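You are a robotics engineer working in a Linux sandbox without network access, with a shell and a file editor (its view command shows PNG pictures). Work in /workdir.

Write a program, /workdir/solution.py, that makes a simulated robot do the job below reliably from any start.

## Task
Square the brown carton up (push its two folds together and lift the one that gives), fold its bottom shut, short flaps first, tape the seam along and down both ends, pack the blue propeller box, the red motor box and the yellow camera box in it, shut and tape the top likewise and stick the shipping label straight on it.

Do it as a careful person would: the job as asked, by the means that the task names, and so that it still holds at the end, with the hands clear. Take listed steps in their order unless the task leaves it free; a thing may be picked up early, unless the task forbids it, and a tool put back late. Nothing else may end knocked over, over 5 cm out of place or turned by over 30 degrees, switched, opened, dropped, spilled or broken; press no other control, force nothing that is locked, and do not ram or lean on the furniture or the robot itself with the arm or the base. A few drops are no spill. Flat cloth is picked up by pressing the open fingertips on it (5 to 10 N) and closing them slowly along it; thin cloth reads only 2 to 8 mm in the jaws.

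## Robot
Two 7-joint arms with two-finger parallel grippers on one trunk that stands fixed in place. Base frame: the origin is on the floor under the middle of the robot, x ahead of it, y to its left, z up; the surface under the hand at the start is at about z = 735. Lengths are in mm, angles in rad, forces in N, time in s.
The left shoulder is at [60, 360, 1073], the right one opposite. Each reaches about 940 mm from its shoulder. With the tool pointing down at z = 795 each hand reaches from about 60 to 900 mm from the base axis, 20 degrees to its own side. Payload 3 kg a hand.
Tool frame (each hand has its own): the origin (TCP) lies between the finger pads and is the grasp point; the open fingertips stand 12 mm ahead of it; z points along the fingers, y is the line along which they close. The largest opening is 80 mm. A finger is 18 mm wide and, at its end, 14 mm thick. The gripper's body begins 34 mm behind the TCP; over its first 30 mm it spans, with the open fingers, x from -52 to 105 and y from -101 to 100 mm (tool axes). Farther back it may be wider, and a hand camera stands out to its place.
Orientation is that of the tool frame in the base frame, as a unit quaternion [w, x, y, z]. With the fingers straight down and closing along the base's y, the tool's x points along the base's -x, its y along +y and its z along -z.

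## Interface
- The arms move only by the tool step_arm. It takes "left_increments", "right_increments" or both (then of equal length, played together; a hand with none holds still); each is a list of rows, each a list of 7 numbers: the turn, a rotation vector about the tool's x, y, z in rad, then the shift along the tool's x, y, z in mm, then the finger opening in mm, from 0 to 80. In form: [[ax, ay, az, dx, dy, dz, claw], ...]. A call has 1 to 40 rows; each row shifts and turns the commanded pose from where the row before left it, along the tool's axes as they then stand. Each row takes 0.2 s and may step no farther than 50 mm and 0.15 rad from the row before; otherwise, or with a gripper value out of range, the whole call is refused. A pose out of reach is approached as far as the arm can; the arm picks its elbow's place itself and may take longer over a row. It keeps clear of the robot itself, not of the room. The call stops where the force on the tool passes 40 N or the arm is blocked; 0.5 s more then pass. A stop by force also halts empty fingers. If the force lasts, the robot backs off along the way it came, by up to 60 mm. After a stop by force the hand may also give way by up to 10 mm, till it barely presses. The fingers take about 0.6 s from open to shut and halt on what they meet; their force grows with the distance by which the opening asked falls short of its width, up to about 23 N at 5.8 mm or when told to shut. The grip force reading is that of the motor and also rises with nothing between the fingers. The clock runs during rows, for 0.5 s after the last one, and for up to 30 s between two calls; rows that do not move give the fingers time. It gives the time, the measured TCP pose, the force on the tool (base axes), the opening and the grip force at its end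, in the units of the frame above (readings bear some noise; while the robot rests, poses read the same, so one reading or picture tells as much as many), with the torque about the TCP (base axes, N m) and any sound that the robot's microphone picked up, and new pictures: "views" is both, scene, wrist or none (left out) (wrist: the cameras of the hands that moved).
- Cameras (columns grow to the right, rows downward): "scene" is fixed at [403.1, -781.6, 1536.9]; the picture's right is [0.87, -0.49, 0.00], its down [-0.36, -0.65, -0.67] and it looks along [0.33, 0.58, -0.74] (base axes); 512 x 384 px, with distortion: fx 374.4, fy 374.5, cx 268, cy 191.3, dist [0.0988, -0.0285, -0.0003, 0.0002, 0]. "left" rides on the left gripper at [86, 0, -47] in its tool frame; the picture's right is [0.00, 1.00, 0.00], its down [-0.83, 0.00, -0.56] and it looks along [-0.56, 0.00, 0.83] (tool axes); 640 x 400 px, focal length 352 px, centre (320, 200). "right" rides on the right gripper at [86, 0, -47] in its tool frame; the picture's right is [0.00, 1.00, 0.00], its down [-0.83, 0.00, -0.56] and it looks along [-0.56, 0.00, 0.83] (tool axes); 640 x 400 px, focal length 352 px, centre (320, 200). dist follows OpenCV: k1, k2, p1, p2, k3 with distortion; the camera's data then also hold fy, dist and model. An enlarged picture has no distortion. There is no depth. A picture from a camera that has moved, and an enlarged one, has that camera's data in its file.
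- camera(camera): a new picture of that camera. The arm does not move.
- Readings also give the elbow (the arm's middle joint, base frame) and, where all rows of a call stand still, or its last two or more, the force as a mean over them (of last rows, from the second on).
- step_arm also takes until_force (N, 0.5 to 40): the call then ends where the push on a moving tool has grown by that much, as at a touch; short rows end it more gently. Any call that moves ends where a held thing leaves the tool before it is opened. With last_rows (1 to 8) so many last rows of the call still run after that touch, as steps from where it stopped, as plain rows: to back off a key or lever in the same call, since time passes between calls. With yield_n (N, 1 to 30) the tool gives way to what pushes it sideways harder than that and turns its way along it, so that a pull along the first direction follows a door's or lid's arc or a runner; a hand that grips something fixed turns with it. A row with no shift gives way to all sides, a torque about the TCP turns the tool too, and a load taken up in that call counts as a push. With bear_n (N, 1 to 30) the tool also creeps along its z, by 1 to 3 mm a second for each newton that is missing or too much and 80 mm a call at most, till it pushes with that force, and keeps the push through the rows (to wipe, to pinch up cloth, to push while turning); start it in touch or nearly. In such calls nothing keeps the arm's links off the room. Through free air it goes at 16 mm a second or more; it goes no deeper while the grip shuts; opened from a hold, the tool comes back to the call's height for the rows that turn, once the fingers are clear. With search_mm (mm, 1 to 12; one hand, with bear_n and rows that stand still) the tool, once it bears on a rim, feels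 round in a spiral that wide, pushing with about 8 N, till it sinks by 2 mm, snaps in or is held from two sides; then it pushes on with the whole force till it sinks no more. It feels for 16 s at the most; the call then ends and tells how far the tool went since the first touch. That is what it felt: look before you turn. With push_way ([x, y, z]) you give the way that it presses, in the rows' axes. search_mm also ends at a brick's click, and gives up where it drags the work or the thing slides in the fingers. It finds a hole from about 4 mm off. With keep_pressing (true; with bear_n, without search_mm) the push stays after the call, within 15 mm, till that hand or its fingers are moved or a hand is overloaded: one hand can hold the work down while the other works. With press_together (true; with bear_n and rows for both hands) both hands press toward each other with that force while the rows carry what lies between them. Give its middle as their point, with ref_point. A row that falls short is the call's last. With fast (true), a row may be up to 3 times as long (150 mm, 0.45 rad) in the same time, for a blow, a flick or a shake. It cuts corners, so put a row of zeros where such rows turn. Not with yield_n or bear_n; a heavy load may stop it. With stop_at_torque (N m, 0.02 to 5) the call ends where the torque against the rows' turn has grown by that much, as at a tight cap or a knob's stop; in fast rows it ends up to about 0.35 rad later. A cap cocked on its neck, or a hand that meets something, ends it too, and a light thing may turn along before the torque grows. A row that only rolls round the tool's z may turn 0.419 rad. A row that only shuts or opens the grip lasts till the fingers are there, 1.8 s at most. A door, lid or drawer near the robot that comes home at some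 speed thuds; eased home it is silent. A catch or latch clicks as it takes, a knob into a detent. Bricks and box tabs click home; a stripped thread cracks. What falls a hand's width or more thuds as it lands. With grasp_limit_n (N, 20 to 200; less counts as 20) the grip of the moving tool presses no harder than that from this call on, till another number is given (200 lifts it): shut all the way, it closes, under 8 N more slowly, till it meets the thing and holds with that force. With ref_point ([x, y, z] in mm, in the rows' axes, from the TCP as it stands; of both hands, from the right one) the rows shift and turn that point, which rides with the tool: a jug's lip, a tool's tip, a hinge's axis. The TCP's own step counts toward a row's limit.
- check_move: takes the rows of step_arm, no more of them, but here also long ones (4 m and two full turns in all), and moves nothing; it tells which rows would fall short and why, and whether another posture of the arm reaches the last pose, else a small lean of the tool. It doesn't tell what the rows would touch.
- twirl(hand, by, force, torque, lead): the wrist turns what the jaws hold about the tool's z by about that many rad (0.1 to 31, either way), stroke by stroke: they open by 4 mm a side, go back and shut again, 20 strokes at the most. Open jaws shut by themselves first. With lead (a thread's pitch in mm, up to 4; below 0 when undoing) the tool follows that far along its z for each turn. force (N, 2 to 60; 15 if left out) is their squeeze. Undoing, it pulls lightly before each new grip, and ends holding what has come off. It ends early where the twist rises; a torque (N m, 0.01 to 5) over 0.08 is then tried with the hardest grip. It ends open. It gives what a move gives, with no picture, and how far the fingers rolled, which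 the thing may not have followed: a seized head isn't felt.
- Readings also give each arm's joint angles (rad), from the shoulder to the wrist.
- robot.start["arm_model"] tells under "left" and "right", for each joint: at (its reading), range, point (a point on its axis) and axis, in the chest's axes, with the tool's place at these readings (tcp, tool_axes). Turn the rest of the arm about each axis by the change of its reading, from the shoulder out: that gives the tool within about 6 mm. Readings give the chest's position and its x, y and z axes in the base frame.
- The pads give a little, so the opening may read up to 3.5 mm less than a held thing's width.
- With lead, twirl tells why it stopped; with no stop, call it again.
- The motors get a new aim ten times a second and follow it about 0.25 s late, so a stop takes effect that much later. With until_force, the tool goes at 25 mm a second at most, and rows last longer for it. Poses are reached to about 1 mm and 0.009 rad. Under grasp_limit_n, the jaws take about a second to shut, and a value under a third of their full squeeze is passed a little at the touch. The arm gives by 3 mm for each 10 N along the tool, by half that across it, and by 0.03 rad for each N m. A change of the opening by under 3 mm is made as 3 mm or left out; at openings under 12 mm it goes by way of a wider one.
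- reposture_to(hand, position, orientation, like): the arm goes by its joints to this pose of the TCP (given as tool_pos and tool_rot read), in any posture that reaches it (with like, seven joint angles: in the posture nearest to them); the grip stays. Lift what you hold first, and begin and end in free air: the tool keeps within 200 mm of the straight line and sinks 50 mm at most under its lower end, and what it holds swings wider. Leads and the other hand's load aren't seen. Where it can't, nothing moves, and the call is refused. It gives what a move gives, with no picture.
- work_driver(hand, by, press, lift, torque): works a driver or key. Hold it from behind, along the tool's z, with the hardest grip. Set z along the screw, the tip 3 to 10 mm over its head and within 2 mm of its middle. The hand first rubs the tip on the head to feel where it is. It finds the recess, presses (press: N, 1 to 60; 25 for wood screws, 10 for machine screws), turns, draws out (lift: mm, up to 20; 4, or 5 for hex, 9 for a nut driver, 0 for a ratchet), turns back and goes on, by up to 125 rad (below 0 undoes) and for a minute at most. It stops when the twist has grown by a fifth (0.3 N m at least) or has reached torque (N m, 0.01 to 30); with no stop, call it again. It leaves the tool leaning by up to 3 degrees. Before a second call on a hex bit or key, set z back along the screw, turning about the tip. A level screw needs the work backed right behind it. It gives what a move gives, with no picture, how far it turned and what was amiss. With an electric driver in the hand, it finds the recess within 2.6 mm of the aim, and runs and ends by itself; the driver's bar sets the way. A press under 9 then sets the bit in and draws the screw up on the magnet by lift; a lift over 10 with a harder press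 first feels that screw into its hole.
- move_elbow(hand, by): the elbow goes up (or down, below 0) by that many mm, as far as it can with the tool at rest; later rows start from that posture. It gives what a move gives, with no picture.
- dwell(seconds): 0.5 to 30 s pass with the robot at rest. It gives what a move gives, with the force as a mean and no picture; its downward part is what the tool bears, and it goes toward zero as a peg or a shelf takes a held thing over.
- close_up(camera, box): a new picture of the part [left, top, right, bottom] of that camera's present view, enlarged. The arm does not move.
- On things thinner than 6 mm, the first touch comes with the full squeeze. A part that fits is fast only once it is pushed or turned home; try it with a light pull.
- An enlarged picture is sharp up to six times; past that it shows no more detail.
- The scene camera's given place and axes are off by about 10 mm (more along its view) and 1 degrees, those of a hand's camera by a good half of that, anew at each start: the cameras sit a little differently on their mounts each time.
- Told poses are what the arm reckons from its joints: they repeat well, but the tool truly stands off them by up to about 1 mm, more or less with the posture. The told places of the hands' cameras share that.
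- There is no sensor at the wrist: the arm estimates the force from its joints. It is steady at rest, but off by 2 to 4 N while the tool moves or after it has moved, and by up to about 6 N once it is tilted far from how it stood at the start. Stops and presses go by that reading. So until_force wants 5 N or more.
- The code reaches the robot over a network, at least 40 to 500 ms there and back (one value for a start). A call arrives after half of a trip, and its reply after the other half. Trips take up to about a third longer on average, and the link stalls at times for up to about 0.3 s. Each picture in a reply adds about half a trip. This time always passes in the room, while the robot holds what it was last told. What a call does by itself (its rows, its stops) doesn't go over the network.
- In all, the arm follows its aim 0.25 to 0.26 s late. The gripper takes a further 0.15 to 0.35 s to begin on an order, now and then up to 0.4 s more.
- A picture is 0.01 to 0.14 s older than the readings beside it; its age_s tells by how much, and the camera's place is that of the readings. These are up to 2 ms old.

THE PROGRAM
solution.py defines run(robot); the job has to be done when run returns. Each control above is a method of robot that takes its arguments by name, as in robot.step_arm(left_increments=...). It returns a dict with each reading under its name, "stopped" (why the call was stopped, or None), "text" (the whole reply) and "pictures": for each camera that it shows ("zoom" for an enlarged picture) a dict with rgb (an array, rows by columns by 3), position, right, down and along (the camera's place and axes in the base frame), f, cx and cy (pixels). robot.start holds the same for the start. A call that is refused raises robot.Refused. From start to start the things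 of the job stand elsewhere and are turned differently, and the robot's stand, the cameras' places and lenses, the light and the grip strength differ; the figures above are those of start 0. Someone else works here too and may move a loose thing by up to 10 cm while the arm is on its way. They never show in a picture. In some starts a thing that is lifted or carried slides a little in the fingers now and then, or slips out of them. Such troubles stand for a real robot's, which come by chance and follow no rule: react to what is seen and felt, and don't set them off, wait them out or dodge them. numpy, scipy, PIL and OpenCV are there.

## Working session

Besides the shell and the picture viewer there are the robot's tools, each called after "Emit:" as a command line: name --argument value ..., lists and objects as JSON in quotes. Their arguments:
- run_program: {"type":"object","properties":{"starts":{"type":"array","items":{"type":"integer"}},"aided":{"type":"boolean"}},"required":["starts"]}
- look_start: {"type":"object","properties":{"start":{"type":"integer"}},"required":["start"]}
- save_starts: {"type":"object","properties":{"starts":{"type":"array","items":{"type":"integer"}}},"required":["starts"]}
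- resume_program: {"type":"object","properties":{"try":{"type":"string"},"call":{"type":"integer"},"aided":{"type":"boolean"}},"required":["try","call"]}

Start 0 reads:
time_s: 0.0
left_tool_pos: [662.6, 159.6, 1046.5]
left_tool_rot: [0.0, 0.0, 1.0, 0.0]
left_contact_force: [0.0, 0.0, 0.0]
left_torque: [0.0, 0.0, 0.0]
left_grip_width: 80.0
left_grip_force: 0.1
left_joint angles: [0.225, 0.284, 0.106, 1.758, -0.033, 1.103, 0.342]
left_elbow: [220.9, 314.1, 1353.0]
right_tool_pos: [563.5, -284.6, 1047.9]
right_tool_rot: [0.0, 0.0, 1.0, 0.0]
right_contact_force: [0.0, 0.0, 0.0]
right_torque: [0.0, 0.0, 0.0]
right_grip_width: 80.0
right_grip_force: 0.1
right_joint angles: [0.096, -0.089, 0.051, 2.236, 0.005, 0.995, 0.145]
right_elbow: [113.1, -350.9, 1395.2]
chest position: [0.1, -0.0, 1072.8]
chest axes: [[1.0, 0.0, 0.0], [0.0, 1.0, 0.0], [0.0, 0.0, 1.0]]
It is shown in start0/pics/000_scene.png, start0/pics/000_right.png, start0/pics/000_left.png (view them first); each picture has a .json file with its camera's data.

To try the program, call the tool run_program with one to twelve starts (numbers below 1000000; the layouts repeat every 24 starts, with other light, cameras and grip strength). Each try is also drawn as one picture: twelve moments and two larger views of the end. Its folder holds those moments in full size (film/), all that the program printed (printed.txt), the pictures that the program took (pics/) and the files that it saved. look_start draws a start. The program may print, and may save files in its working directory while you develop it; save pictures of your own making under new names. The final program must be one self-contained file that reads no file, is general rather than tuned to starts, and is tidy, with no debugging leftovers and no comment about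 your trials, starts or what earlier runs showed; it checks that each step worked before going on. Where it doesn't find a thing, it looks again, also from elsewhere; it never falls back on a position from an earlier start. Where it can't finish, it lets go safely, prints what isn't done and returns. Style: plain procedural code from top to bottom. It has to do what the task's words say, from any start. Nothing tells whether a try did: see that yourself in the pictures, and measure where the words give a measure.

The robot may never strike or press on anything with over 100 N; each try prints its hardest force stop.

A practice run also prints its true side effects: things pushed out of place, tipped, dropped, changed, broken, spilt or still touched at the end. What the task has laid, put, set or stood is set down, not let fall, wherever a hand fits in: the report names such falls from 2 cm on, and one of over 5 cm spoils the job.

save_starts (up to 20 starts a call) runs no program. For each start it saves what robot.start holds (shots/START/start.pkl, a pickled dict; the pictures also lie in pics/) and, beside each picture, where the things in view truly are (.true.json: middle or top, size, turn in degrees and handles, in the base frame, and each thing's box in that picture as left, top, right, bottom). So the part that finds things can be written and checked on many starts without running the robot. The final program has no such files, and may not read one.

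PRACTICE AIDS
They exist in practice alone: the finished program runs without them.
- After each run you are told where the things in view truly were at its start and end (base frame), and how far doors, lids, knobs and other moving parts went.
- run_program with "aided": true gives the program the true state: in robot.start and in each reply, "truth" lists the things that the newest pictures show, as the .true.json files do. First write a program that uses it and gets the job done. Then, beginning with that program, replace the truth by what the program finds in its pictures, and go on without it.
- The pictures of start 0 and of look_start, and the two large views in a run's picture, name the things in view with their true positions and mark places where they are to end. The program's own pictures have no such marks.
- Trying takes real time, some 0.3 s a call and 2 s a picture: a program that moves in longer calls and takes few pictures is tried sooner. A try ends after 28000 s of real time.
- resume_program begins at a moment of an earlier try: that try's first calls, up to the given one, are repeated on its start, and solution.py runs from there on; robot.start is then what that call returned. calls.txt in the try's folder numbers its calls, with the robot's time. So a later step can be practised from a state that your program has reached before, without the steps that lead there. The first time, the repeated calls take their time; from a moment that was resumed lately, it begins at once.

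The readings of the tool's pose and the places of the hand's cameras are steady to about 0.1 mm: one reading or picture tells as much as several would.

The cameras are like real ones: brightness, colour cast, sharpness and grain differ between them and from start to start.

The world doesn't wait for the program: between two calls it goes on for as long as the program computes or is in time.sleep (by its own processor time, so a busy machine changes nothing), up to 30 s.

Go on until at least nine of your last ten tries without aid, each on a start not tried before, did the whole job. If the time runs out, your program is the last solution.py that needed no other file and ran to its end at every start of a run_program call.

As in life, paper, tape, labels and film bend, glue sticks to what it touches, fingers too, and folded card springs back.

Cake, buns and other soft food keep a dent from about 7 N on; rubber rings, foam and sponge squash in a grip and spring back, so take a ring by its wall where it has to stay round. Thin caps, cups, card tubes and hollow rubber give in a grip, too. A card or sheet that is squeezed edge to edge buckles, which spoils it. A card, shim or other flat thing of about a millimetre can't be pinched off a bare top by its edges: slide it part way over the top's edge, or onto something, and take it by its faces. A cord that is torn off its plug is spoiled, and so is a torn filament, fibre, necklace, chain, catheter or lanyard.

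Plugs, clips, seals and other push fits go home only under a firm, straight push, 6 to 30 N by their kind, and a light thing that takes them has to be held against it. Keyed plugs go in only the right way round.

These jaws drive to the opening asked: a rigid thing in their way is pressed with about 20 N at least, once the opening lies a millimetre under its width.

```bash
cd /workdir; ls -laR . | head -50; cat start0/pics/*.json; nproc; free -g; python3 -V
```

```text
.:
total 16
drwxr-xr-x  4 agent agent 4096 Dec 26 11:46 .
drwxr-xr-x 22 root  root  4096 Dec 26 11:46 ..
drwxr-xr-x  2 agent agent 4096 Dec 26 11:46 pics
drwxr-xr-x  3 agent agent 4096 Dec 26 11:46 start0

./pics:
total 8
drwxr-xr-x 2 agent agent 4096 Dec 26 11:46 .
drwxr-xr-x 4 agent agent 4096 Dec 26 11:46 ..

./start0:
total 12
drwxr-xr-x 3 agent agent 4096 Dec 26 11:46 .
drwxr-xr-x 4 agent agent 4096 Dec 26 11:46 ..
drwxr-xr-x 2 agent agent 4096 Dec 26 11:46 pics

./start0/pics:
total 1004
drwxr-xr-x 2 agent agent   4096 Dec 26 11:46 .
drwxr-xr-x 3 agent agent   4096 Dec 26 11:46 ..
-rw-r--r-- 1 agent agent    192 Jan  1  1970 000_left.json
-rw-r--r-- 1 agent agent 334657 Jan  1  1970 000_left.png
-rw-r--r-- 1 agent agent    193 Jan  1  1970 000_right.json
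-rw-r--r-- 1 agent agent 353620 Jan  1  1970 000_right.png
-rw-r--r-- 1 agent agent    276 Jan  1  1970 000_scene.json
-rw-r--r-- 1 agent agent 311470 Jan  1  1970 000_scene.png
{"position": [576.8, 159.6, 1094.3], "right": [-0.0001, 1.0, -0.0002], "down": [0.8269, 0.0003, 0.5623], "along": [0.5623, -0.0, -0.8269], "f": 352.2, "cx": 320.0, "cy": 200.0, "age_s": 0.018}{"position": [477.8, -283.8, 1094.7], "right": [-0.0007, 1.0, -0.0003], "down": [0.827, 0.0007, 0.5623], "along": [0.5623, 0.0001, -0.827], "f": 352.2, "cx": 320.0, "cy": 200.0, "age_s": 0.039}{"position": [403.1, -781.6, 1536.9], "right": [0.8716, -0.4902, 0.0], "down": [-0.3648, -0.6487, -0.6679], "along": [0.3274, 0.5821, -0.7443], "f": 374.4, "cx": 268.0, "cy": 191.3, "fy": 374.5, "dist": [0.0988, -0.0285, -0.0003, 0.0002, 0], "model": "radial", "age_s": 0.075}2
               total        used        free      shared  buff/cache   available
Mem:               3           0           3           0           0           3
Swap:              0           0           0
Python 3.13.15
```

View /workdir/start0/pics/000_scene.png

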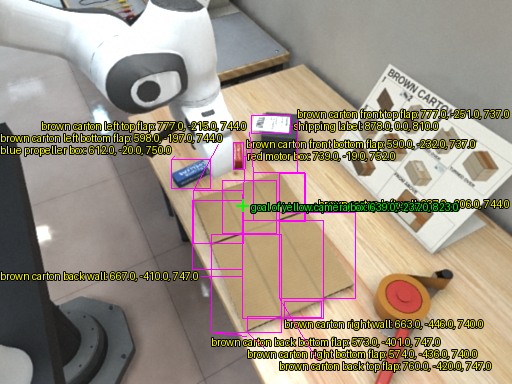

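View /workdir/start0/pics/000_right.png

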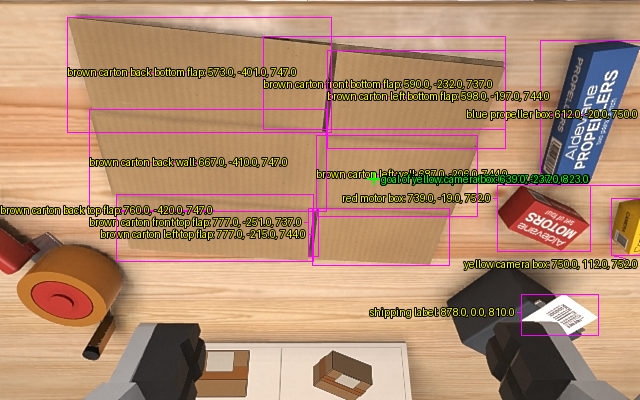

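View /workdir/start0/pics/000_left.png

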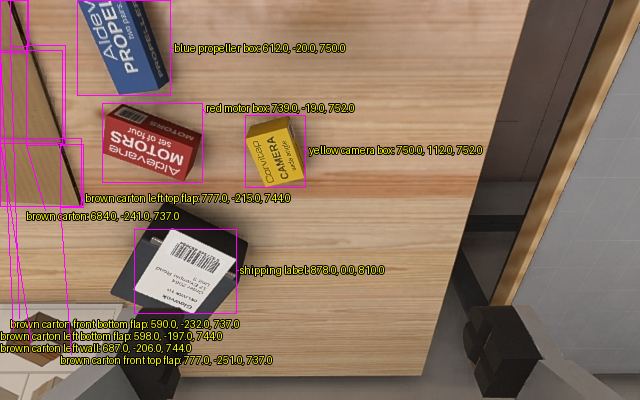

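Emit:
save_starts --starts '[0,1,2,3,4,5,6,7,8,9,10,11]'

```text
shots/0: start.pkl, pics/000_scene.true.json, pics/000_right.true.json, pics/000_left.true.json
shots/1: start.pkl, pics/000_scene.true.json, pics/000_right.true.json, pics/000_left.true.json
shots/2: start.pkl, pics/000_scene.true.json, pics/000_right.true.json, pics/000_left.true.json
shots/3: start.pkl, pics/000_scene.true.json, pics/000_right.true.json, pics/000_left.true.json
shots/4: start.pkl, pics/000_scene.true.json, pics/000_right.true.json, pics/000_left.true.json
shots/5: start.pkl, pics/000_scene.true.json, pics/000_right.true.json, pics/000_left.true.json
shots/6: start.pkl, pics/000_scene.true.json, pics/000_right.true.json, pics/000_left.true.json
shots/7: start.pkl, pics/000_scene.true.json, pics/000_right.true.json, pics/000_left.true.json
shots/8: start.pkl, pics/000_scene.true.json, pics/000_right.true.json, pics/000_left.true.json
shots/9: start.pkl, pics/000_scene.true.json, pics/000_right.true.json, pics/000_left.true.json
shots/10: start.pkl, pics/000_scene.true.json, pics/000_right.true.json, pics/000_left.true.json
shots/11: start.pkl, pics/000_scene.true.json, pics/000_right.true.json, pics/000_left.true.json
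```

Emit:
look_start --start 1

```text
time_s: 0.0
left_tool_pos: [571.4, 171.8, 992.8]
left_tool_rot: [0.0, -0.001, 1.0, 0.0]
left_contact_force: [0.0, 0.0, 0.0]
left_torque: [0.0, 0.0, 0.0]
left_grip_width: 80.0
left_grip_force: 0.0
left_joint angles: [0.22, 0.084, 0.134, 2.18, -0.014, 0.878, 0.363]
left_elbow: [163.0, 326.0, 1380.8]
right_tool_pos: [504.2, -320.9, 1066.0]
right_tool_rot: [0.001, 0.0, 1.0, 0.0]
right_contact_force: [0.0, 0.0, 0.0]
right_torque: [0.0, 0.0, 0.0]
right_grip_width: 80.0
right_grip_force: 0.1
right_joint angles: [0.005, -0.3, 0.077, 2.409, 0.026, 1.031, 0.066]
right_elbow: [45.1, -354.0, 1399.0]
chest position: [-0.0, -0.1, 1073.0]
chest axes: [[1.0, 0.0, 0.0], [0.0, 1.0, 0.0], [0.0, 0.0, 1.0]]
pictures: runs/002_start1/pics/000_scene.png, runs/002_start1/pics/000_right.png, runs/002_start1/pics/000_left.png
```

Emit:
save_starts --starts '[12,13,14,15,16,17,18,19,20,21,22,23]'

```text
shots/12: start.pkl, pics/000_scene.true.json, pics/000_right.true.json, pics/000_left.true.json
shots/13: start.pkl, pics/000_scene.true.json, pics/000_right.true.json, pics/000_left.true.json
shots/14: start.pkl, pics/000_scene.true.json, pics/000_right.true.json, pics/000_left.true.json
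shots/15: start.pkl, pics/000_scene.true.json, pics/000_right.true.json, pics/000_left.true.json
shots/16: start.pkl, pics/000_scene.true.json, pics/000_right.true.json, pics/000_left.true.json
shots/17: start.pkl, pics/000_scene.true.json, pics/000_right.true.json, pics/000_left.true.json
shots/18: start.pkl, pics/000_scene.true.json, pics/000_right.true.json, pics/000_left.true.json
shots/19: start.pkl, pics/000_scene.true.json, pics/000_right.true.json, pics/000_left.true.json
shots/20: start.pkl, pics/000_scene.true.json, pics/000_right.true.json, pics/000_left.true.json
shots/21: start.pkl, pics/000_scene.true.json, pics/000_right.true.json, pics/000_left.true.json
shots/22: start.pkl, pics/000_scene.true.json, pics/000_right.true.json, pics/000_left.true.json
shots/23: start.pkl, pics/000_scene.true.json, pics/000_right.true.json, pics/000_left.true.json
```

```bash
cd /workdir; ls -R shots/0; cat shots/0/pics/000_scene.true.json; echo; python3 -c "
import pickle
s=pickle.load(open('shots/0/start.pkl','rb'))
for k,v in s.items():
    if k=='pictures':
        for c,p in v.items(): print(c,{a:(b.shape if hasattr(b,'shape') and b.ndim>1 else b) for a,b in p.items()})
    else: print(k,repr(v))
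"
```

```text
shots/0:
pics
start.pkl

shots/0/pics:
000_left.json
000_left.png
000_left.true.json
000_right.json
000_right.png
000_right.true.json
000_scene.json
000_scene.png
000_scene.true.json
{"time_s": 0.0, "things": [{"name": "brown carton", "centre": [684.0, -241.0, 737.0], "size": [240.0, 101.0, 4.0], "yaw": -96.0, "tilt": 0, "foot_top_z": [735.0, 738.0]}, {"name": "blue propeller box", "centre": [612.0, -20.0, 750.0], "size": [140.0, 40.0, 30.0], "yaw": -173.0, "tilt": 0, "foot_top_z": [735.0, 765.0], "box": [171, 159, 210, 188]}, {"name": "brown carton inside", "top": [639.0, -237.0, 823.0], "size": [228.0, 158.0], "yaw": -96.0}, {"name": "red motor box", "centre": [739.0, -19.0, 752.0], "size": [85.0, 45.0, 35.0], "yaw": -115.0, "tilt": 0, "foot_top_z": [735.0, 770.0], "box": [233, 142, 243, 169]}, {"name": "yellow camera box", "centre": [750.0, 112.0, 752.0], "size": [60.0, 45.0, 35.0], "yaw": -165.0, "tilt": 0, "foot_top_z": [735.0, 770.0]}, {"name": "shipping label", "centre": [878.0, 0.0, 810.0], "size": [76.0, 114.0, 0.0], "yaw": -126.0, "tilt": 0, "foot_top_z": [809.0, 811.0], "box": [251, 115, 290, 133]}, {"name": "brown carton front bottom flap", "centre": [590.0, -232.0, 737.0], "handles": [[560.0, -190.0, 737.0]], "moves": "turns", "axis": [0.1, 1.0, 0.0], "pivot": [633.0, -236.0, 737.0], "now": 0.0, "shut_open": [90.0, 0.0], "box": [192, 200, 242, 269]}, {"name": "brown carton left bottom flap", "centre": [598.0, -197.0, 744.0], "handles": [[560.0, -221.0, 745.0]], "moves": "turns", "axis": [-0.1, -0.99, 0.03], "pivot": [641.0, -202.0, 744.0], "now": 0.0, "shut_open": [90.0, 0.0], "box": [193, 190, 243, 243]}, {"name": "brown carton back bottom flap", "centre": [573.0, -401.0, 747.0], "handles": [[535.0, -436.0, 747.0]], "moves": "turns", "axis":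 [-0.1, -1.0, 0.0], "pivot": [616.0, -405.0, 747.0], "now": 0.0, "shut_open": [90.0, 0.0], "box": [211, 234, 281, 332]}, {"name": "brown carton left wall", "centre": [687.0, -206.0, 744.0], "moves": "turns", "axis": [-1.0, 0.1, 0.0], "pivot": [679.0, -291.0, 745.0], "now": 2.0, "shut_open": [90.0, 0.0], "box": [222, 180, 276, 233]}, {"name": "brown carton back wall", "centre": [667.0, -410.0, 747.0], "moves": "turns", "axis": [-1.0, 0.1, 0.0], "pivot": [655.0, -530.0, 745.0], "now": 178.0, "shut_open": [90.0, 0.0], "box": [242, 220, 323, 318]}, {"name": "brown carton right bottom flap", "centre": [574.0, -436.0, 740.0], "handles": [[542.0, -406.0, 739.0]], "moves": "turns", "axis": [0.1, 0.99, -0.03], "pivot": [617.0, -441.0, 740.0], "now": -0.0, "shut_open": [90.0, 0.0], "box": [247, 316, 281, 332]}, {"name": "brown carton right wall", "centre": [663.0, -446.0, 740.0], "moves": "turns", "axis": [-1.0, 0.1, 0.0], "pivot": [672.0, -361.0, 738.0], "now": 2.0, "shut_open": [90.0, 0.0], "box": [284, 301, 321, 317]}, {"name": "brown carton left top flap", "centre": [777.0, -215.0, 744.0], "handles": [[811.0, -219.0, 744.0]], "moves": "turns", "axis": [0.1, 0.99, -0.03], "pivot": [734.0, -211.0, 744.0], "now": 0.0, "shut_open": [90.0, 0.0], "box": [253, 172, 304, 220]}, {"name": "brown carton front top flap", "centre": [777.0, -251.0, 737.0], "handles": [[812.0, -254.0, 737.0]], "moves": "turns", "axis": [-0.1, -1.0, 0.0], "pivot": [734.0, -246.0, 737.0], "now": 0.0, "shut_open": [90.0, 0.0], "box": [279, 173, 305, 221]}, {"name": "brown carton back top flap", "centre": [760.0, -420.0, 747.0], "handles": [[795.0, -423.0, 747.0]], "moves": "turns", "axis": [0.1, 1.0, 0.0], "pivot": [717.0, -415.0, 747.0], "now": 0.0, "shut_open": [90.0, 0.0], "box": [279, 212, 355, 298]}]}
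stopped None
text 'time_s: 0.0\nleft_tool_pos: [662.6, 159.6, 1046.5]\nleft_tool_rot: [0.0, 0.0, 1.0, 0.0]\nleft_contact_force: [0.0, 0.0, 0.0]\nleft_torque: [0.0, 0.0, 0.0]\nleft_grip_width: 80.0\nleft_grip_force: 0.1\nleft_joint angles: [0.225, 0.284, 0.106, 1.758, -0.033, 1.103, 0.342]\nleft_elbow: [220.9, 314.1, 1353.0]\nright_tool_pos: [563.5, -284.6, 1047.9]\nright_tool_rot: [0.0, 0.0, 1.0, 0.0]\nright_contact_force: [0.0, 0.0, 0.0]\nright_torque: [0.0, 0.0, 0.0]\nright_grip_width: 80.0\nright_grip_force: 0.1\nright_joint angles: [0.096, -0.089, 0.051, 2.236, 0.005, 0.995, 0.145]\nright_elbow: [113.1, -350.9, 1395.2]\nchest position: [0.1, -0.0, 1072.8]\nchest axes: [[1.0, 0.0, 0.0], [0.0, 1.0, 0.0], [0.0, 0.0, 1.0]]'
time_s 0.0
left_tool_pos [662.6, 159.6, 1046.5]
left_tool_rot [0.0, 0.0, 1.0, 0.0]
left_contact_force [0.0, 0.0, 0.0]
left_torque [0.0, 0.0, 0.0]
left_grip_width 80.0
left_grip_force 0.1
left_joint angles [0.225, 0.284, 0.106, 1.758, -0.033, 1.103, 0.342]
left_elbow [220.9, 314.1, 1353.0]
right_tool_pos [563.5, -284.6, 1047.9]
right_tool_rot [0.0, 0.0, 1.0, 0.0]
right_contact_force [0.0, 0.0, 0.0]
right_torque [0.0, 0.0, 0.0]
right_grip_width 80.0
right_grip_force 0.1
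right_joint angles [0.096, -0.089, 0.051, 2.236, 0.005, 0.995, 0.145]
right_elbow [113.1, -350.9, 1395.2]
chest position [0.1, -0.0, 1072.8]
chest axes [[1.0, 0.0, 0.0], [0.0, 1.0, 0.0], [0.0, 0.0, 1.0]]
scene {'position': array([ 403.1, -781.6, 1536.9]), 'right': array([ 0.8716, -0.4902,  0.    ]), 'down': array([-0.3648, -0.6487, -0.6679]), 'along': array([ 0.3274,  0.5821, -0.7443]), 'f': 374.4, 'cx': 268.0, 'cy': 191.3, 'fy': 374.5, 'dist': array([ 0.0988, -0.0285, -0.0003,  0.0002,  0.    ]), 'model': 'radial', 'age_s': 0.075, 'rgb': (384, 512, 3)}
right {'position': array([ 477.8, -283.8, 1094.7]), 'right': array([-7.e-04,  1.e+00, -3.e-04]), 'down': array([8.270e-01, 7.000e-04, 5.623e-01]), 'along': array([ 5.623e-01,  1.000e-04, -8.270e-01]), 'f': 352.2, 'cx': 320.0, 'cy': 200.0, 'age_s': 0.039, 'rgb': (400, 640, 3)}
left {'position': array([ 576.8,  159.6, 1094.3]), 'right': array([-1.e-04,  1.e+00, -2.e-04]), 'down': array([8.269e-01, 3.000e-04, 5.623e-01]), 'along': array([ 0.5623, -0.    , -0.8269]), 'f': 352.2, 'cx': 320.0, 'cy': 200.0, 'age_s': 0.018, 'rgb': (400, 640, 3)}
arm_model {'left': {'at': [0.22462, 0.28379, 0.10681, 1.7572, -0.03334, 1.10235, 0.34156], 'range': [[-2.86234, 2.86234], [-1.72788, 1.72788], [-2.86234, 2.86234], [0.10472, 3.03687], [-2.86234, 2.86234], [-0.57596, 3.12414], [-3.64774, 2.07694]], 'point': [[60.0, 360.0, 0.0], [60.0, 360.0, 0.0], [146.2, 340.3, 303.4], [221.1, 314.2, 280.4], [579.8, 189.3, 180.6], [579.8, 189.3, 180.6], [662.7, 159.7, 73.6]], 'axis': [[0.0, 0.0, -1.0], [0.2227, 0.9749, 0.0], [-0.2729, 0.0624, -0.96], [0.3213, 0.9465, -0.0299], [-0.8405, 0.2995, 0.4515], [0.3356, 0.942, -0.0001], [0.0, 0.0001, 1.0]], 'slides': [False, False, False, False, False, False, False], 'tcp': [662.7, 159.7, -26.4], 'tool_axes': [[-1.0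, 0.0007, 0.0], [0.0007, 1.0, -0.0001], [0.0, -0.0001, -1.0]]}, 'right': {'at': [0.09634, -0.08919, 0.05131, 2.23629, 0.00559, 0.99431, 0.14434], 'range': [[-2.86234, 2.86234], [-1.72788, 1.72788], [-2.86234, 2.86234], [0.10472, 3.03687], [-2.86234, 2.86234], [-0.57596, 3.12414], [-3.64774, 2.07694]], 'point': [[60.0, -360.0, 0.0], [60.0, -360.0, 0.0], [32.0, -362.7, 314.7], [113.2, -350.6, 322.1], [476.3, -297.3, 182.0], [476.3, -297.3, 182.0], [563.4, -284.6, 75.0]], 'axis': [[0.0, 0.0, 1.0], [-0.0962, 0.9954, 0.0], [-0.0887, -0.0086, 0.996], [-0.147, 0.9891, -0.0046], [0.8297, 0.1208, -0.545], [-0.144, 0.9896, 0.0001], [0.0001, 0.0001, -1.0]], 'slides': [False, False, False, False, False, False, False], 'tcp': [563.4, -284.6, -25.0], 'tool_axes': [[-1.0, -0.0001, -0.0001], [-0.0001, 1.0, 0.0001], [0.0001, 0.0001, -1.0]]}}
```

View /workdir/runs/002_start1/pics/000_scene.png

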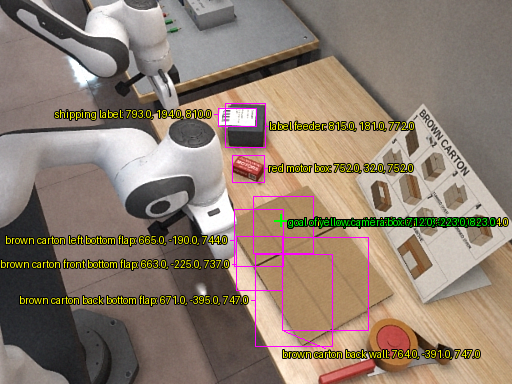

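```bash
cd /workdir; mkdir -p v; cat > mont.py <<'E'
import sys,pickle,numpy as np,cv2
from PIL import Image
def mont(ims,cols,out,scale=1):
    h=max(i.shape[0] for i in ims); w=max(i.shape[1] for i in ims)
    rows=(len(ims)+cols-1)//cols
    M=np.zeros((rows*h,cols*w,3),np.uint8)
    for k,i in enumerate(ims):
        M[k//cols*h:k//cols*h+i.shape[0],k%cols*w:k%cols*w+i.shape[1]]=i[...,:3]
    if scale!=1: M=cv2.resize(M,None,fx=scale,fy=scale,interpolation=cv2.INTER_AREA if scale<1 else cv2.INTER_CUBIC)
    Image.fromarray(M).save(out)
if __name__=='__main__':
    out=sys.argv[1]; cols=int(sys.argv[2]); sc=float(sys.argv[3])
    mont([np.array(Image.open(f).convert('RGB')) for f in sys.argv[4:]],cols,out,sc)
E
python3 - <<'E'
import pickle,json,numpy as np
from mont import mont
S=[pickle.load(open(f'shots/{i}/start.pkl','rb')) for i in range(24)]
mont([s['pictures']['scene']['rgb'] for s in S[:12]],4,'v/a.png')
mont([s['pictures']['scene']['rgb'] for s in S[12:]],4,'v/b.png')
for i in range(24):
    T={}
    for c in ['scene','left','right']:
        for t in json.load(open(f'shots/{i}/pics/000_{c}.true.json'))['things']: T[t['name']]=t
    print(i,S[i]['left_tool_pos'],S[i]['right_tool_pos'],S[i]['pictures']['scene']['position'])
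    for n,t in T.items():
        if 'flap' in n or 'wall' in n: continue
        print('    ',n,t.get('centre',t.get('top')),t.get('size'),t.get('yaw'),t.get('handles',''))
E
```

```text
0 [662.6, 159.6, 1046.5] [563.5, -284.6, 1047.9] [ 403.1 -781.6 1536.9]
     brown carton [684.0, -241.0, 737.0] [240.0, 101.0, 4.0] -96.0 
     blue propeller box [612.0, -20.0, 750.0] [140.0, 40.0, 30.0] -173.0 
     brown carton inside [639.0, -237.0, 823.0] [228.0, 158.0] -96.0 
     red motor box [739.0, -19.0, 752.0] [85.0, 45.0, 35.0] -115.0 
     yellow camera box [750.0, 112.0, 752.0] [60.0, 45.0, 35.0] -165.0 
     shipping label [878.0, 0.0, 810.0] [76.0, 114.0, 0.0] -126.0 
1 [571.4, 171.8, 992.8] [504.2, -320.9, 1066.0] [ 355.  -838.7 1898.5]
     brown carton [757.0, -221.0, 737.0] [240.0, 101.0, 4.0] -87.0 
     blue propeller box [660.0, 210.0, 750.0] [140.0, 40.0, 30.0] -57.0 
     brown carton inside [712.0, -223.0, 823.0] [228.0, 158.0] -87.0 
     red motor box [752.0, 32.0, 752.0] [85.0, 45.0, 35.0] -54.0 
     yellow camera box [621.0, -5.0, 752.0] [60.0, 45.0, 35.0] -22.0 
     shipping label [793.0, 194.0, 810.0] [76.0, 114.0, 0.0] -119.0 
     label feeder [815.0, 181.0, 772.0] [120.0, 118.0, 75.0] -119.0 
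2 [519.1, 319.6, 1018.6] [600.7, -193.9, 1059.0] [ 215.  -747.  1843.5]
     brown carton [644.0, -67.0, 737.0] [240.0, 101.0, 4.0] -102.0 
     blue propeller box [605.0, 216.0, 750.0] [140.0, 40.0, 30.0] -162.0 
     brown carton inside [600.0, -58.0, 823.0] [228.0, 158.0] -102.0 
     red motor box [745.0, 240.0, 752.0] [85.0, 45.0, 35.0] 98.0 
     yellow camera box [720.0, 127.0, 752.0] [60.0, 45.0, 35.0] -100.0 
     shipping label [827.0, 158.0, 810.0] [76.0, 114.0, 0.0] -86.0 
3 [612.8, 283.1, 1044.6] [614.8, -316.6, 1067.3] [ -183.6 -1063.9  1963.9]
     brown carton [714.0, -214.0, 737.0] [240.0, 101.0, 4.0] -76.0 
     blue propeller box [715.0, 295.0, 750.0] [140.0, 40.0, 30.0] -14.0 
     brown carton inside [671.0, -225.0, 823.0] [228.0, 158.0] -76.0 
     red motor box [731.0, 94.0, 752.0] [85.0, 45.0, 35.0] -92.0 
     yellow camera box [832.0, 205.0, 752.0] [60.0, 45.0, 35.0] 123.0 
     shipping label [905.0, 75.0, 810.0] [76.0, 114.0, 0.0] -80.0 
4 [516.5, 208.0, 994.6] [496.4, -147.5, 1040.6] [ 527.8  591.  1567.5]
     brown carton [668.0, -87.0, 737.0] [240.0, 101.0, 4.0] -97.0 
     blue propeller box [633.0, 307.0, 750.0] [140.0, 40.0, 30.0] -3.0 
     brown carton inside [623.0, -81.0, 823.0] [228.0, 158.0] -97.0 
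     red motor box [739.0, 189.0, 752.0] [85.0, 45.0, 35.0] 23.0 
     yellow camera box [583.0, 119.0, 752.0] [60.0, 45.0, 35.0] 40.0 
     shipping label [889.0, 118.0, 810.0] [76.0, 114.0, 0.0] -64.0 
5 [520.4, 160.2, 1021.4] [463.0, -236.9, 1048.3] [ 503.8 -774.6 1529.6]
     brown carton [770.0, -228.0, 737.0] [240.0, 101.0, 4.0] -95.0 
     blue propeller box [734.0, 2.0, 750.0] [140.0, 40.0, 30.0] -73.0 
     brown carton inside [725.0, -224.0, 823.0] [228.0, 158.0] -95.0 
     red motor box [630.0, 151.0, 752.0] [85.0, 45.0, 35.0] -101.0 
     yellow camera box [588.0, 17.0, 752.0] [60.0, 45.0, 35.0] 58.0 
     shipping label [846.0, 39.0, 810.0] [76.0, 114.0, 0.0] -103.0 
6 [503.5, 132.8, 1034.7] [565.4, -341.1, 1064.4] [  318.3 -1049.   1628.1]
     brown carton [662.0, -179.0, 737.0] [240.0, 101.0, 4.0] -77.0 
     blue propeller box [734.0, 244.0, 750.0] [140.0, 40.0, 30.0] 18.0 
     brown carton inside [619.0, -189.0, 823.0] [228.0, 158.0] -77.0 
     red motor box [624.0, 128.0, 752.0] [85.0, 45.0, 35.0] 19.0 
     yellow camera box [570.0, 34.0, 752.0] [60.0, 45.0, 35.0] 71.0 
     shipping label [797.0, 54.0, 810.0] [76.0, 114.0, 0.0] -66.0 
     red tape gun [703.0, -563.0, 764.0] [307.0, 125.0, 58.0] 7.0 [[612.0, -591.0, 764.0]]
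7 [506.4, 159.8, 1038.2] [522.5, -271.3, 1047.6] [ 106.8 -685.3 1928.3]
     brown carton [761.0, -243.0, 737.0] [240.0, 101.0, 4.0] -94.0 
     blue propeller box [628.0, 91.0, 750.0] [140.0, 40.0, 30.0] 17.0 
     brown carton inside [716.0, -239.0, 823.0] [228.0, 158.0] -94.0 
     red motor box [591.0, -53.0, 752.0] [85.0, 45.0, 35.0] -67.0 
     yellow camera box [647.0, 246.0, 752.0] [60.0, 45.0, 35.0] -56.0 
     shipping label [820.0, 94.0, 810.0] [76.0, 114.0, 0.0] -98.0 
     label feeder [846.0, 90.0, 772.0] [120.0, 118.0, 75.0] -98.0 
8 [431.5, 288.7, 1077.7] [631.4, -163.0, 1023.6] [ 428.3  784.8 1394.2]
     brown carton [705.0, -70.0, 737.0] [240.0, 101.0, 4.0] -90.0 
     blue propeller box [747.0, 333.0, 750.0] [140.0, 40.0, 30.0] 92.0 
     brown carton inside [660.0, -70.0, 823.0] [228.0, 158.0] -90.0 
     red motor box [651.0, 280.0, 752.0] [85.0, 45.0, 35.0] -178.0 
     yellow camera box [554.0, 326.0, 752.0] [60.0, 45.0, 35.0] -17.0 
     shipping label [805.0, 185.0, 810.0] [76.0, 114.0, 0.0] -90.0 
     red tape gun [719.0, -488.0, 764.0] [307.0, 125.0, 58.0] 5.0 [[627.0, -513.0, 764.0]]
9 [639.2, 282.9, 1024.1] [592.3, -212.7, 999.3] [ 184.2  449.8 1909.2]
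     brown carton [673.0, -100.0, 737.0] [240.0, 101.0, 4.0] -67.0 
     blue propeller box [635.0, 159.0, 750.0] [140.0, 40.0, 30.0] -178.0 
     brown carton inside [632.0, -117.0, 823.0] [228.0, 158.0] -67.0 
     red motor box [725.0, 86.0, 752.0] [85.0, 45.0, 35.0] -168.0 
     yellow camera box [760.0, 256.0, 752.0] [60.0, 45.0, 35.0] -148.0 
     shipping label [831.0, 68.0, 810.0] [76.0, 114.0, 0.0] -101.0 
     label feeder [857.0, 63.0, 772.0] [120.0, 118.0, 75.0] -101.0 
10 [491.7, 266.6, 1012.4] [573.9, -312.4, 993.5] [ 103.4  897.3 1503. ]
     brown carton [644.0, -124.0, 737.0] [240.0, 101.0, 4.0] -97.0 
     blue propeller box [600.0, 280.0, 750.0] [140.0, 40.0, 30.0] -41.0 
     brown carton inside [600.0, -119.0, 823.0] [228.0, 158.0] -97.0 
     red motor box [602.0, 73.0, 752.0] [85.0, 45.0, 35.0] 123.0 
     yellow camera box [514.0, 61.0, 752.0] [60.0, 45.0, 35.0] -106.0 
     shipping label [790.0, 82.0, 810.0] [76.0, 114.0, 0.0] -96.0 
     red tape gun [738.0, -514.0, 764.0] [307.0, 125.0, 58.0] 6.0 [[647.0, -542.0, 764.0]]
     label feeder [816.0, 79.0, 772.0] [120.0, 118.0, 75.0] -96.0 
11 [642.4, 175.1, 1070.8] [471.0, -244.8, 983.4] [ 466.5 -649.6 1624.1]
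     brown carton [768.0, -254.0, 737.0] [240.0, 101.0, 4.0] -116.0 
     blue propeller box [788.0, 166.0, 750.0] [140.0, 40.0, 30.0] 133.0 
     brown carton inside [728.0, -234.0, 823.0] [228.0, 158.0] -116.0 
     red motor box [738.0, -37.0, 752.0] [85.0, 45.0, 35.0] -7.0 
     yellow camera box [629.0, 122.0, 752.0] [60.0, 45.0, 35.0] 58.0 
     shipping label [875.0, -15.0, 810.0] [76.0, 114.0, 0.0] -113.0 
     label feeder [899.0, -26.0, 772.0] [120.0, 118.0, 75.0] -113.0 
12 [419.3, 577.1, 1067.5] [533.9, -352.9, 991.8] [ -17.2 -647.3 1494.6]
     blue propeller box [628.0, 103.0, 750.0] [140.0, 40.0, 30.0] 33.0 
     brown carton inside [608.0, -270.0, 823.0] [228.0, 158.0] -102.0 
     red motor box [564.0, 0.0, 752.0] [85.0, 45.0, 35.0] 4.0 
     yellow camera box [672.0, -52.0, 752.0] [60.0, 45.0, 35.0] -147.0 
     shipping label [809.0, -38.0, 810.0] [76.0, 114.0, 0.0] -74.0 
     red tape gun [659.0, -662.0, 764.0] [307.0, 125.0, 58.0] -2.0 [[565.0, -677.0, 764.0]]
13 [513.1, 354.7, 985.0] [538.5, -159.0, 1008.7] [ 486.4  757.6 1906.3]
     brown carton [655.0, -108.0, 737.0] [240.0, 101.0, 4.0] -82.0 
     blue propeller box [729.0, 350.0, 750.0] [140.0, 40.0, 30.0] 99.0 
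     brown carton inside [611.0, -114.0, 823.0] [228.0, 158.0] -82.0 
     red motor box [688.0, 127.0, 752.0] [85.0, 45.0, 35.0] -167.0 
     yellow camera box [629.0, 311.0, 752.0] [60.0, 45.0, 35.0] 160.0 
     shipping label [839.0, 268.0, 810.0] [76.0, 114.0, 0.0] -115.0 
     label feeder [863.0, 257.0, 772.0] [120.0, 118.0, 75.0] -115.0 
14 [343.0, 670.2, 1003.6] [606.8, -230.4, 1032.8] [ 448.4  856.  1673.8]
     brown carton [670.0, -109.0, 737.0] [240.0, 101.0, 4.0] -82.0 
     blue propeller box [717.0, 350.0, 750.0] [140.0, 40.0, 30.0] -14.0 
     brown carton inside [626.0, -115.0, 823.0] [228.0, 158.0] -82.0 
     red motor box [773.0, 227.0, 752.0] [85.0, 45.0, 35.0] -104.0 
     yellow camera box [685.0, 93.0, 752.0] [60.0, 45.0, 35.0] 79.0 
     shipping label [869.0, 242.0, 810.0] [76.0, 114.0, 0.0] -99.0 
     red tape gun [816.0, -506.0, 764.0] [307.0, 125.0, 58.0] 9.0 [[726.0, -537.0, 764.0]]
15 [517.7, 188.8, 1008.9] [505.0, -333.2, 1006.2] [ 537.3  402.1 1654.5]
     brown carton [755.0, -220.0, 737.0] [240.0, 101.0, 4.0] -90.0 
     blue propeller box [728.0, 207.0, 750.0] [140.0, 40.0, 30.0] 57.0 
     brown carton inside [710.0, -220.0, 823.0] [228.0, 158.0] -90.0 
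     red motor box [734.0, -30.0, 752.0] [85.0, 45.0, 35.0] 20.0 
     yellow camera box [643.0, -22.0, 752.0] [60.0, 45.0, 35.0] -180.0 
     shipping label [855.0, 35.0, 810.0] [76.0, 114.0, 0.0] -90.0 
16 [582.8, 205.8, 1065.8] [570.3, -236.2, 1075.6] [ 242.9 -667.2 1405.6]
     brown carton [706.0, -152.0, 737.0] [240.0, 101.0, 4.0] -94.0 
     blue propeller box [648.0, 326.0, 750.0] [140.0, 40.0, 30.0] -60.0 
     brown carton inside [661.0, -149.0, 823.0] [228.0, 158.0] -94.0 
     red motor box [661.0, 101.0, 752.0] [85.0, 45.0, 35.0] -20.0 
     yellow camera box [586.0, 23.0, 752.0] [60.0, 45.0, 35.0] 173.0 
     shipping label [834.0, 176.0, 810.0] [76.0, 114.0, 0.0] -93.0 
     label feeder [860.0, 175.0, 772.0] [120.0, 118.0, 75.0] -93.0 
17 [512.0, 242.0, 1027.7] [458.4, -242.8, 1068.8] [  382.3 -1179.   2078.3]
     brown carton [748.0, -165.0, 737.0] [240.0, 101.0, 4.0] -95.0 
     blue propeller box [729.0, 311.0, 750.0] [140.0, 40.0, 30.0] 167.0 
     brown carton inside [704.0, -161.0, 823.0] [228.0, 158.0] -95.0 
     red motor box [659.0, 141.0, 752.0] [85.0, 45.0, 35.0] 101.0 
     yellow camera box [725.0, 28.0, 752.0] [60.0, 45.0, 35.0] 15.0 
     shipping label [857.0, 89.0, 810.0] [76.0, 114.0, 0.0] -90.0 
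18 [533.4, 128.8, 1077.8] [609.9, -314.1, 1031.1] [ -82.4 -863.  1565.1]
     brown carton [624.0, -235.0, 737.0] [240.0, 101.0, 4.0] -91.0 
     blue propeller box [755.0, -64.0, 750.0] [140.0, 40.0, 30.0] 5.0 
     brown carton inside [579.0, -235.0, 823.0] [228.0, 158.0] -91.0 
     red motor box [724.0, 120.0, 752.0] [85.0, 45.0, 35.0] 85.0 
     yellow camera box [632.0, 44.0, 752.0] [60.0, 45.0, 35.0] -6.0 
     shipping label [836.0, 65.0, 810.0] [76.0, 114.0, 0.0] -76.0 
19 [550.6, 195.0, 1004.2] [532.2, -191.9, 1059.9] [ 339.3 -770.1 1362.2]
     brown carton [684.0, -137.0, 737.0] [240.0, 101.0, 4.0] -121.0 
     blue propeller box [490.0, 69.0, 750.0] [140.0, 40.0, 30.0] 89.0 
     brown carton inside [646.0, -114.0, 823.0] [228.0, 158.0] -121.0 
     red motor box [598.0, 295.0, 752.0] [85.0, 45.0, 35.0] -165.0 
     yellow camera box [572.0, 103.0, 752.0] [60.0, 45.0, 35.0] -160.0 
     shipping label [752.0, 120.0, 810.0] [76.0, 114.0, 0.0] -97.0 
     label feeder [778.0, 117.0, 772.0] [120.0, 118.0, 75.0] -97.0 
20 [600.5, 213.9, 1071.8] [613.1, -243.2, 1074.7] [ 338.7 -625.9 1592.5]
     brown carton [589.0, -142.0, 737.0] [240.0, 101.0, 4.0] -81.0 
     blue propeller box [582.0, 205.0, 750.0] [140.0, 40.0, 30.0] 156.0 
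     brown carton inside [545.0, -149.0, 823.0] [228.0, 158.0] -81.0 
     red motor box [574.0, 67.0, 752.0] [85.0, 45.0, 35.0] 17.0 
     yellow camera box [587.0, 319.0, 752.0] [60.0, 45.0, 35.0] 66.0 
     shipping label [814.0, 70.0, 810.0] [76.0, 114.0, 0.0] -107.0 
     label feeder [839.0, 62.0, 772.0] [120.0, 118.0, 75.0] -107.0 
21 [653.8, 243.0, 1040.2] [599.6, -286.2, 978.7] [ 214.7 -693.1 1531.4]
     brown carton [655.0, -220.0, 737.0] [240.0, 101.0, 4.0] -90.0 
     blue propeller box [566.0, 212.0, 750.0] [140.0, 40.0, 30.0] -164.0 
     brown carton inside [610.0, -220.0, 823.0] [228.0, 158.0] -90.0 
     red motor box [514.0, 53.0, 752.0] [85.0, 45.0, 35.0] -21.0 
     yellow camera box [568.0, -56.0, 752.0] [60.0, 45.0, 35.0] 165.0 
     shipping label [755.0, 35.0, 810.0] [76.0, 114.0, 0.0] -90.0 
     label feeder [781.0, 35.0, 772.0] [120.0, 118.0, 75.0] -90.0 
22 [534.8, 175.3, 981.2] [481.9, -337.4, 1049.0] [ 489.  -652.9 1650.5]
     brown carton [705.0, -220.0, 737.0] [240.0, 101.0, 4.0] -90.0 
     blue propeller box [623.0, 155.0, 750.0] [140.0, 40.0, 30.0] 154.0 
     brown carton inside [660.0, -220.0, 823.0] [228.0, 158.0] -90.0 
     red motor box [572.0, -21.0, 752.0] [85.0, 45.0, 35.0] 67.0 
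     yellow camera box [694.0, -42.0, 752.0] [60.0, 45.0, 35.0] 152.0 
     shipping label [805.0, 35.0, 810.0] [76.0, 114.0, 0.0] -90.0 
     label feeder [831.0, 35.0, 772.0] [120.0, 118.0, 75.0] -90.0 
23 [554.9, 167.5, 1070.5] [519.8, -303.7, 1005.2] [ 550.8 -737.5 1584.6]
     brown carton [618.0, -203.0, 737.0] [240.0, 101.0, 4.0] -72.0 
     blue propeller box [586.0, 126.0, 750.0] [140.0, 40.0, 30.0] -121.0 
     brown carton inside [576.0, -217.0, 823.0] [228.0, 158.0] -72.0 
     red motor box [646.0, 248.0, 752.0] [85.0, 45.0, 35.0] -165.0 
     yellow camera box [632.0, -15.0, 752.0] [60.0, 45.0, 35.0] -123.0 
     shipping label [824.0, 45.0, 810.0] [76.0, 114.0, 0.0] -87.0 
     label feeder [850.0, 46.0, 772.0] [120.0, 118.0, 75.0] -87.0 
```

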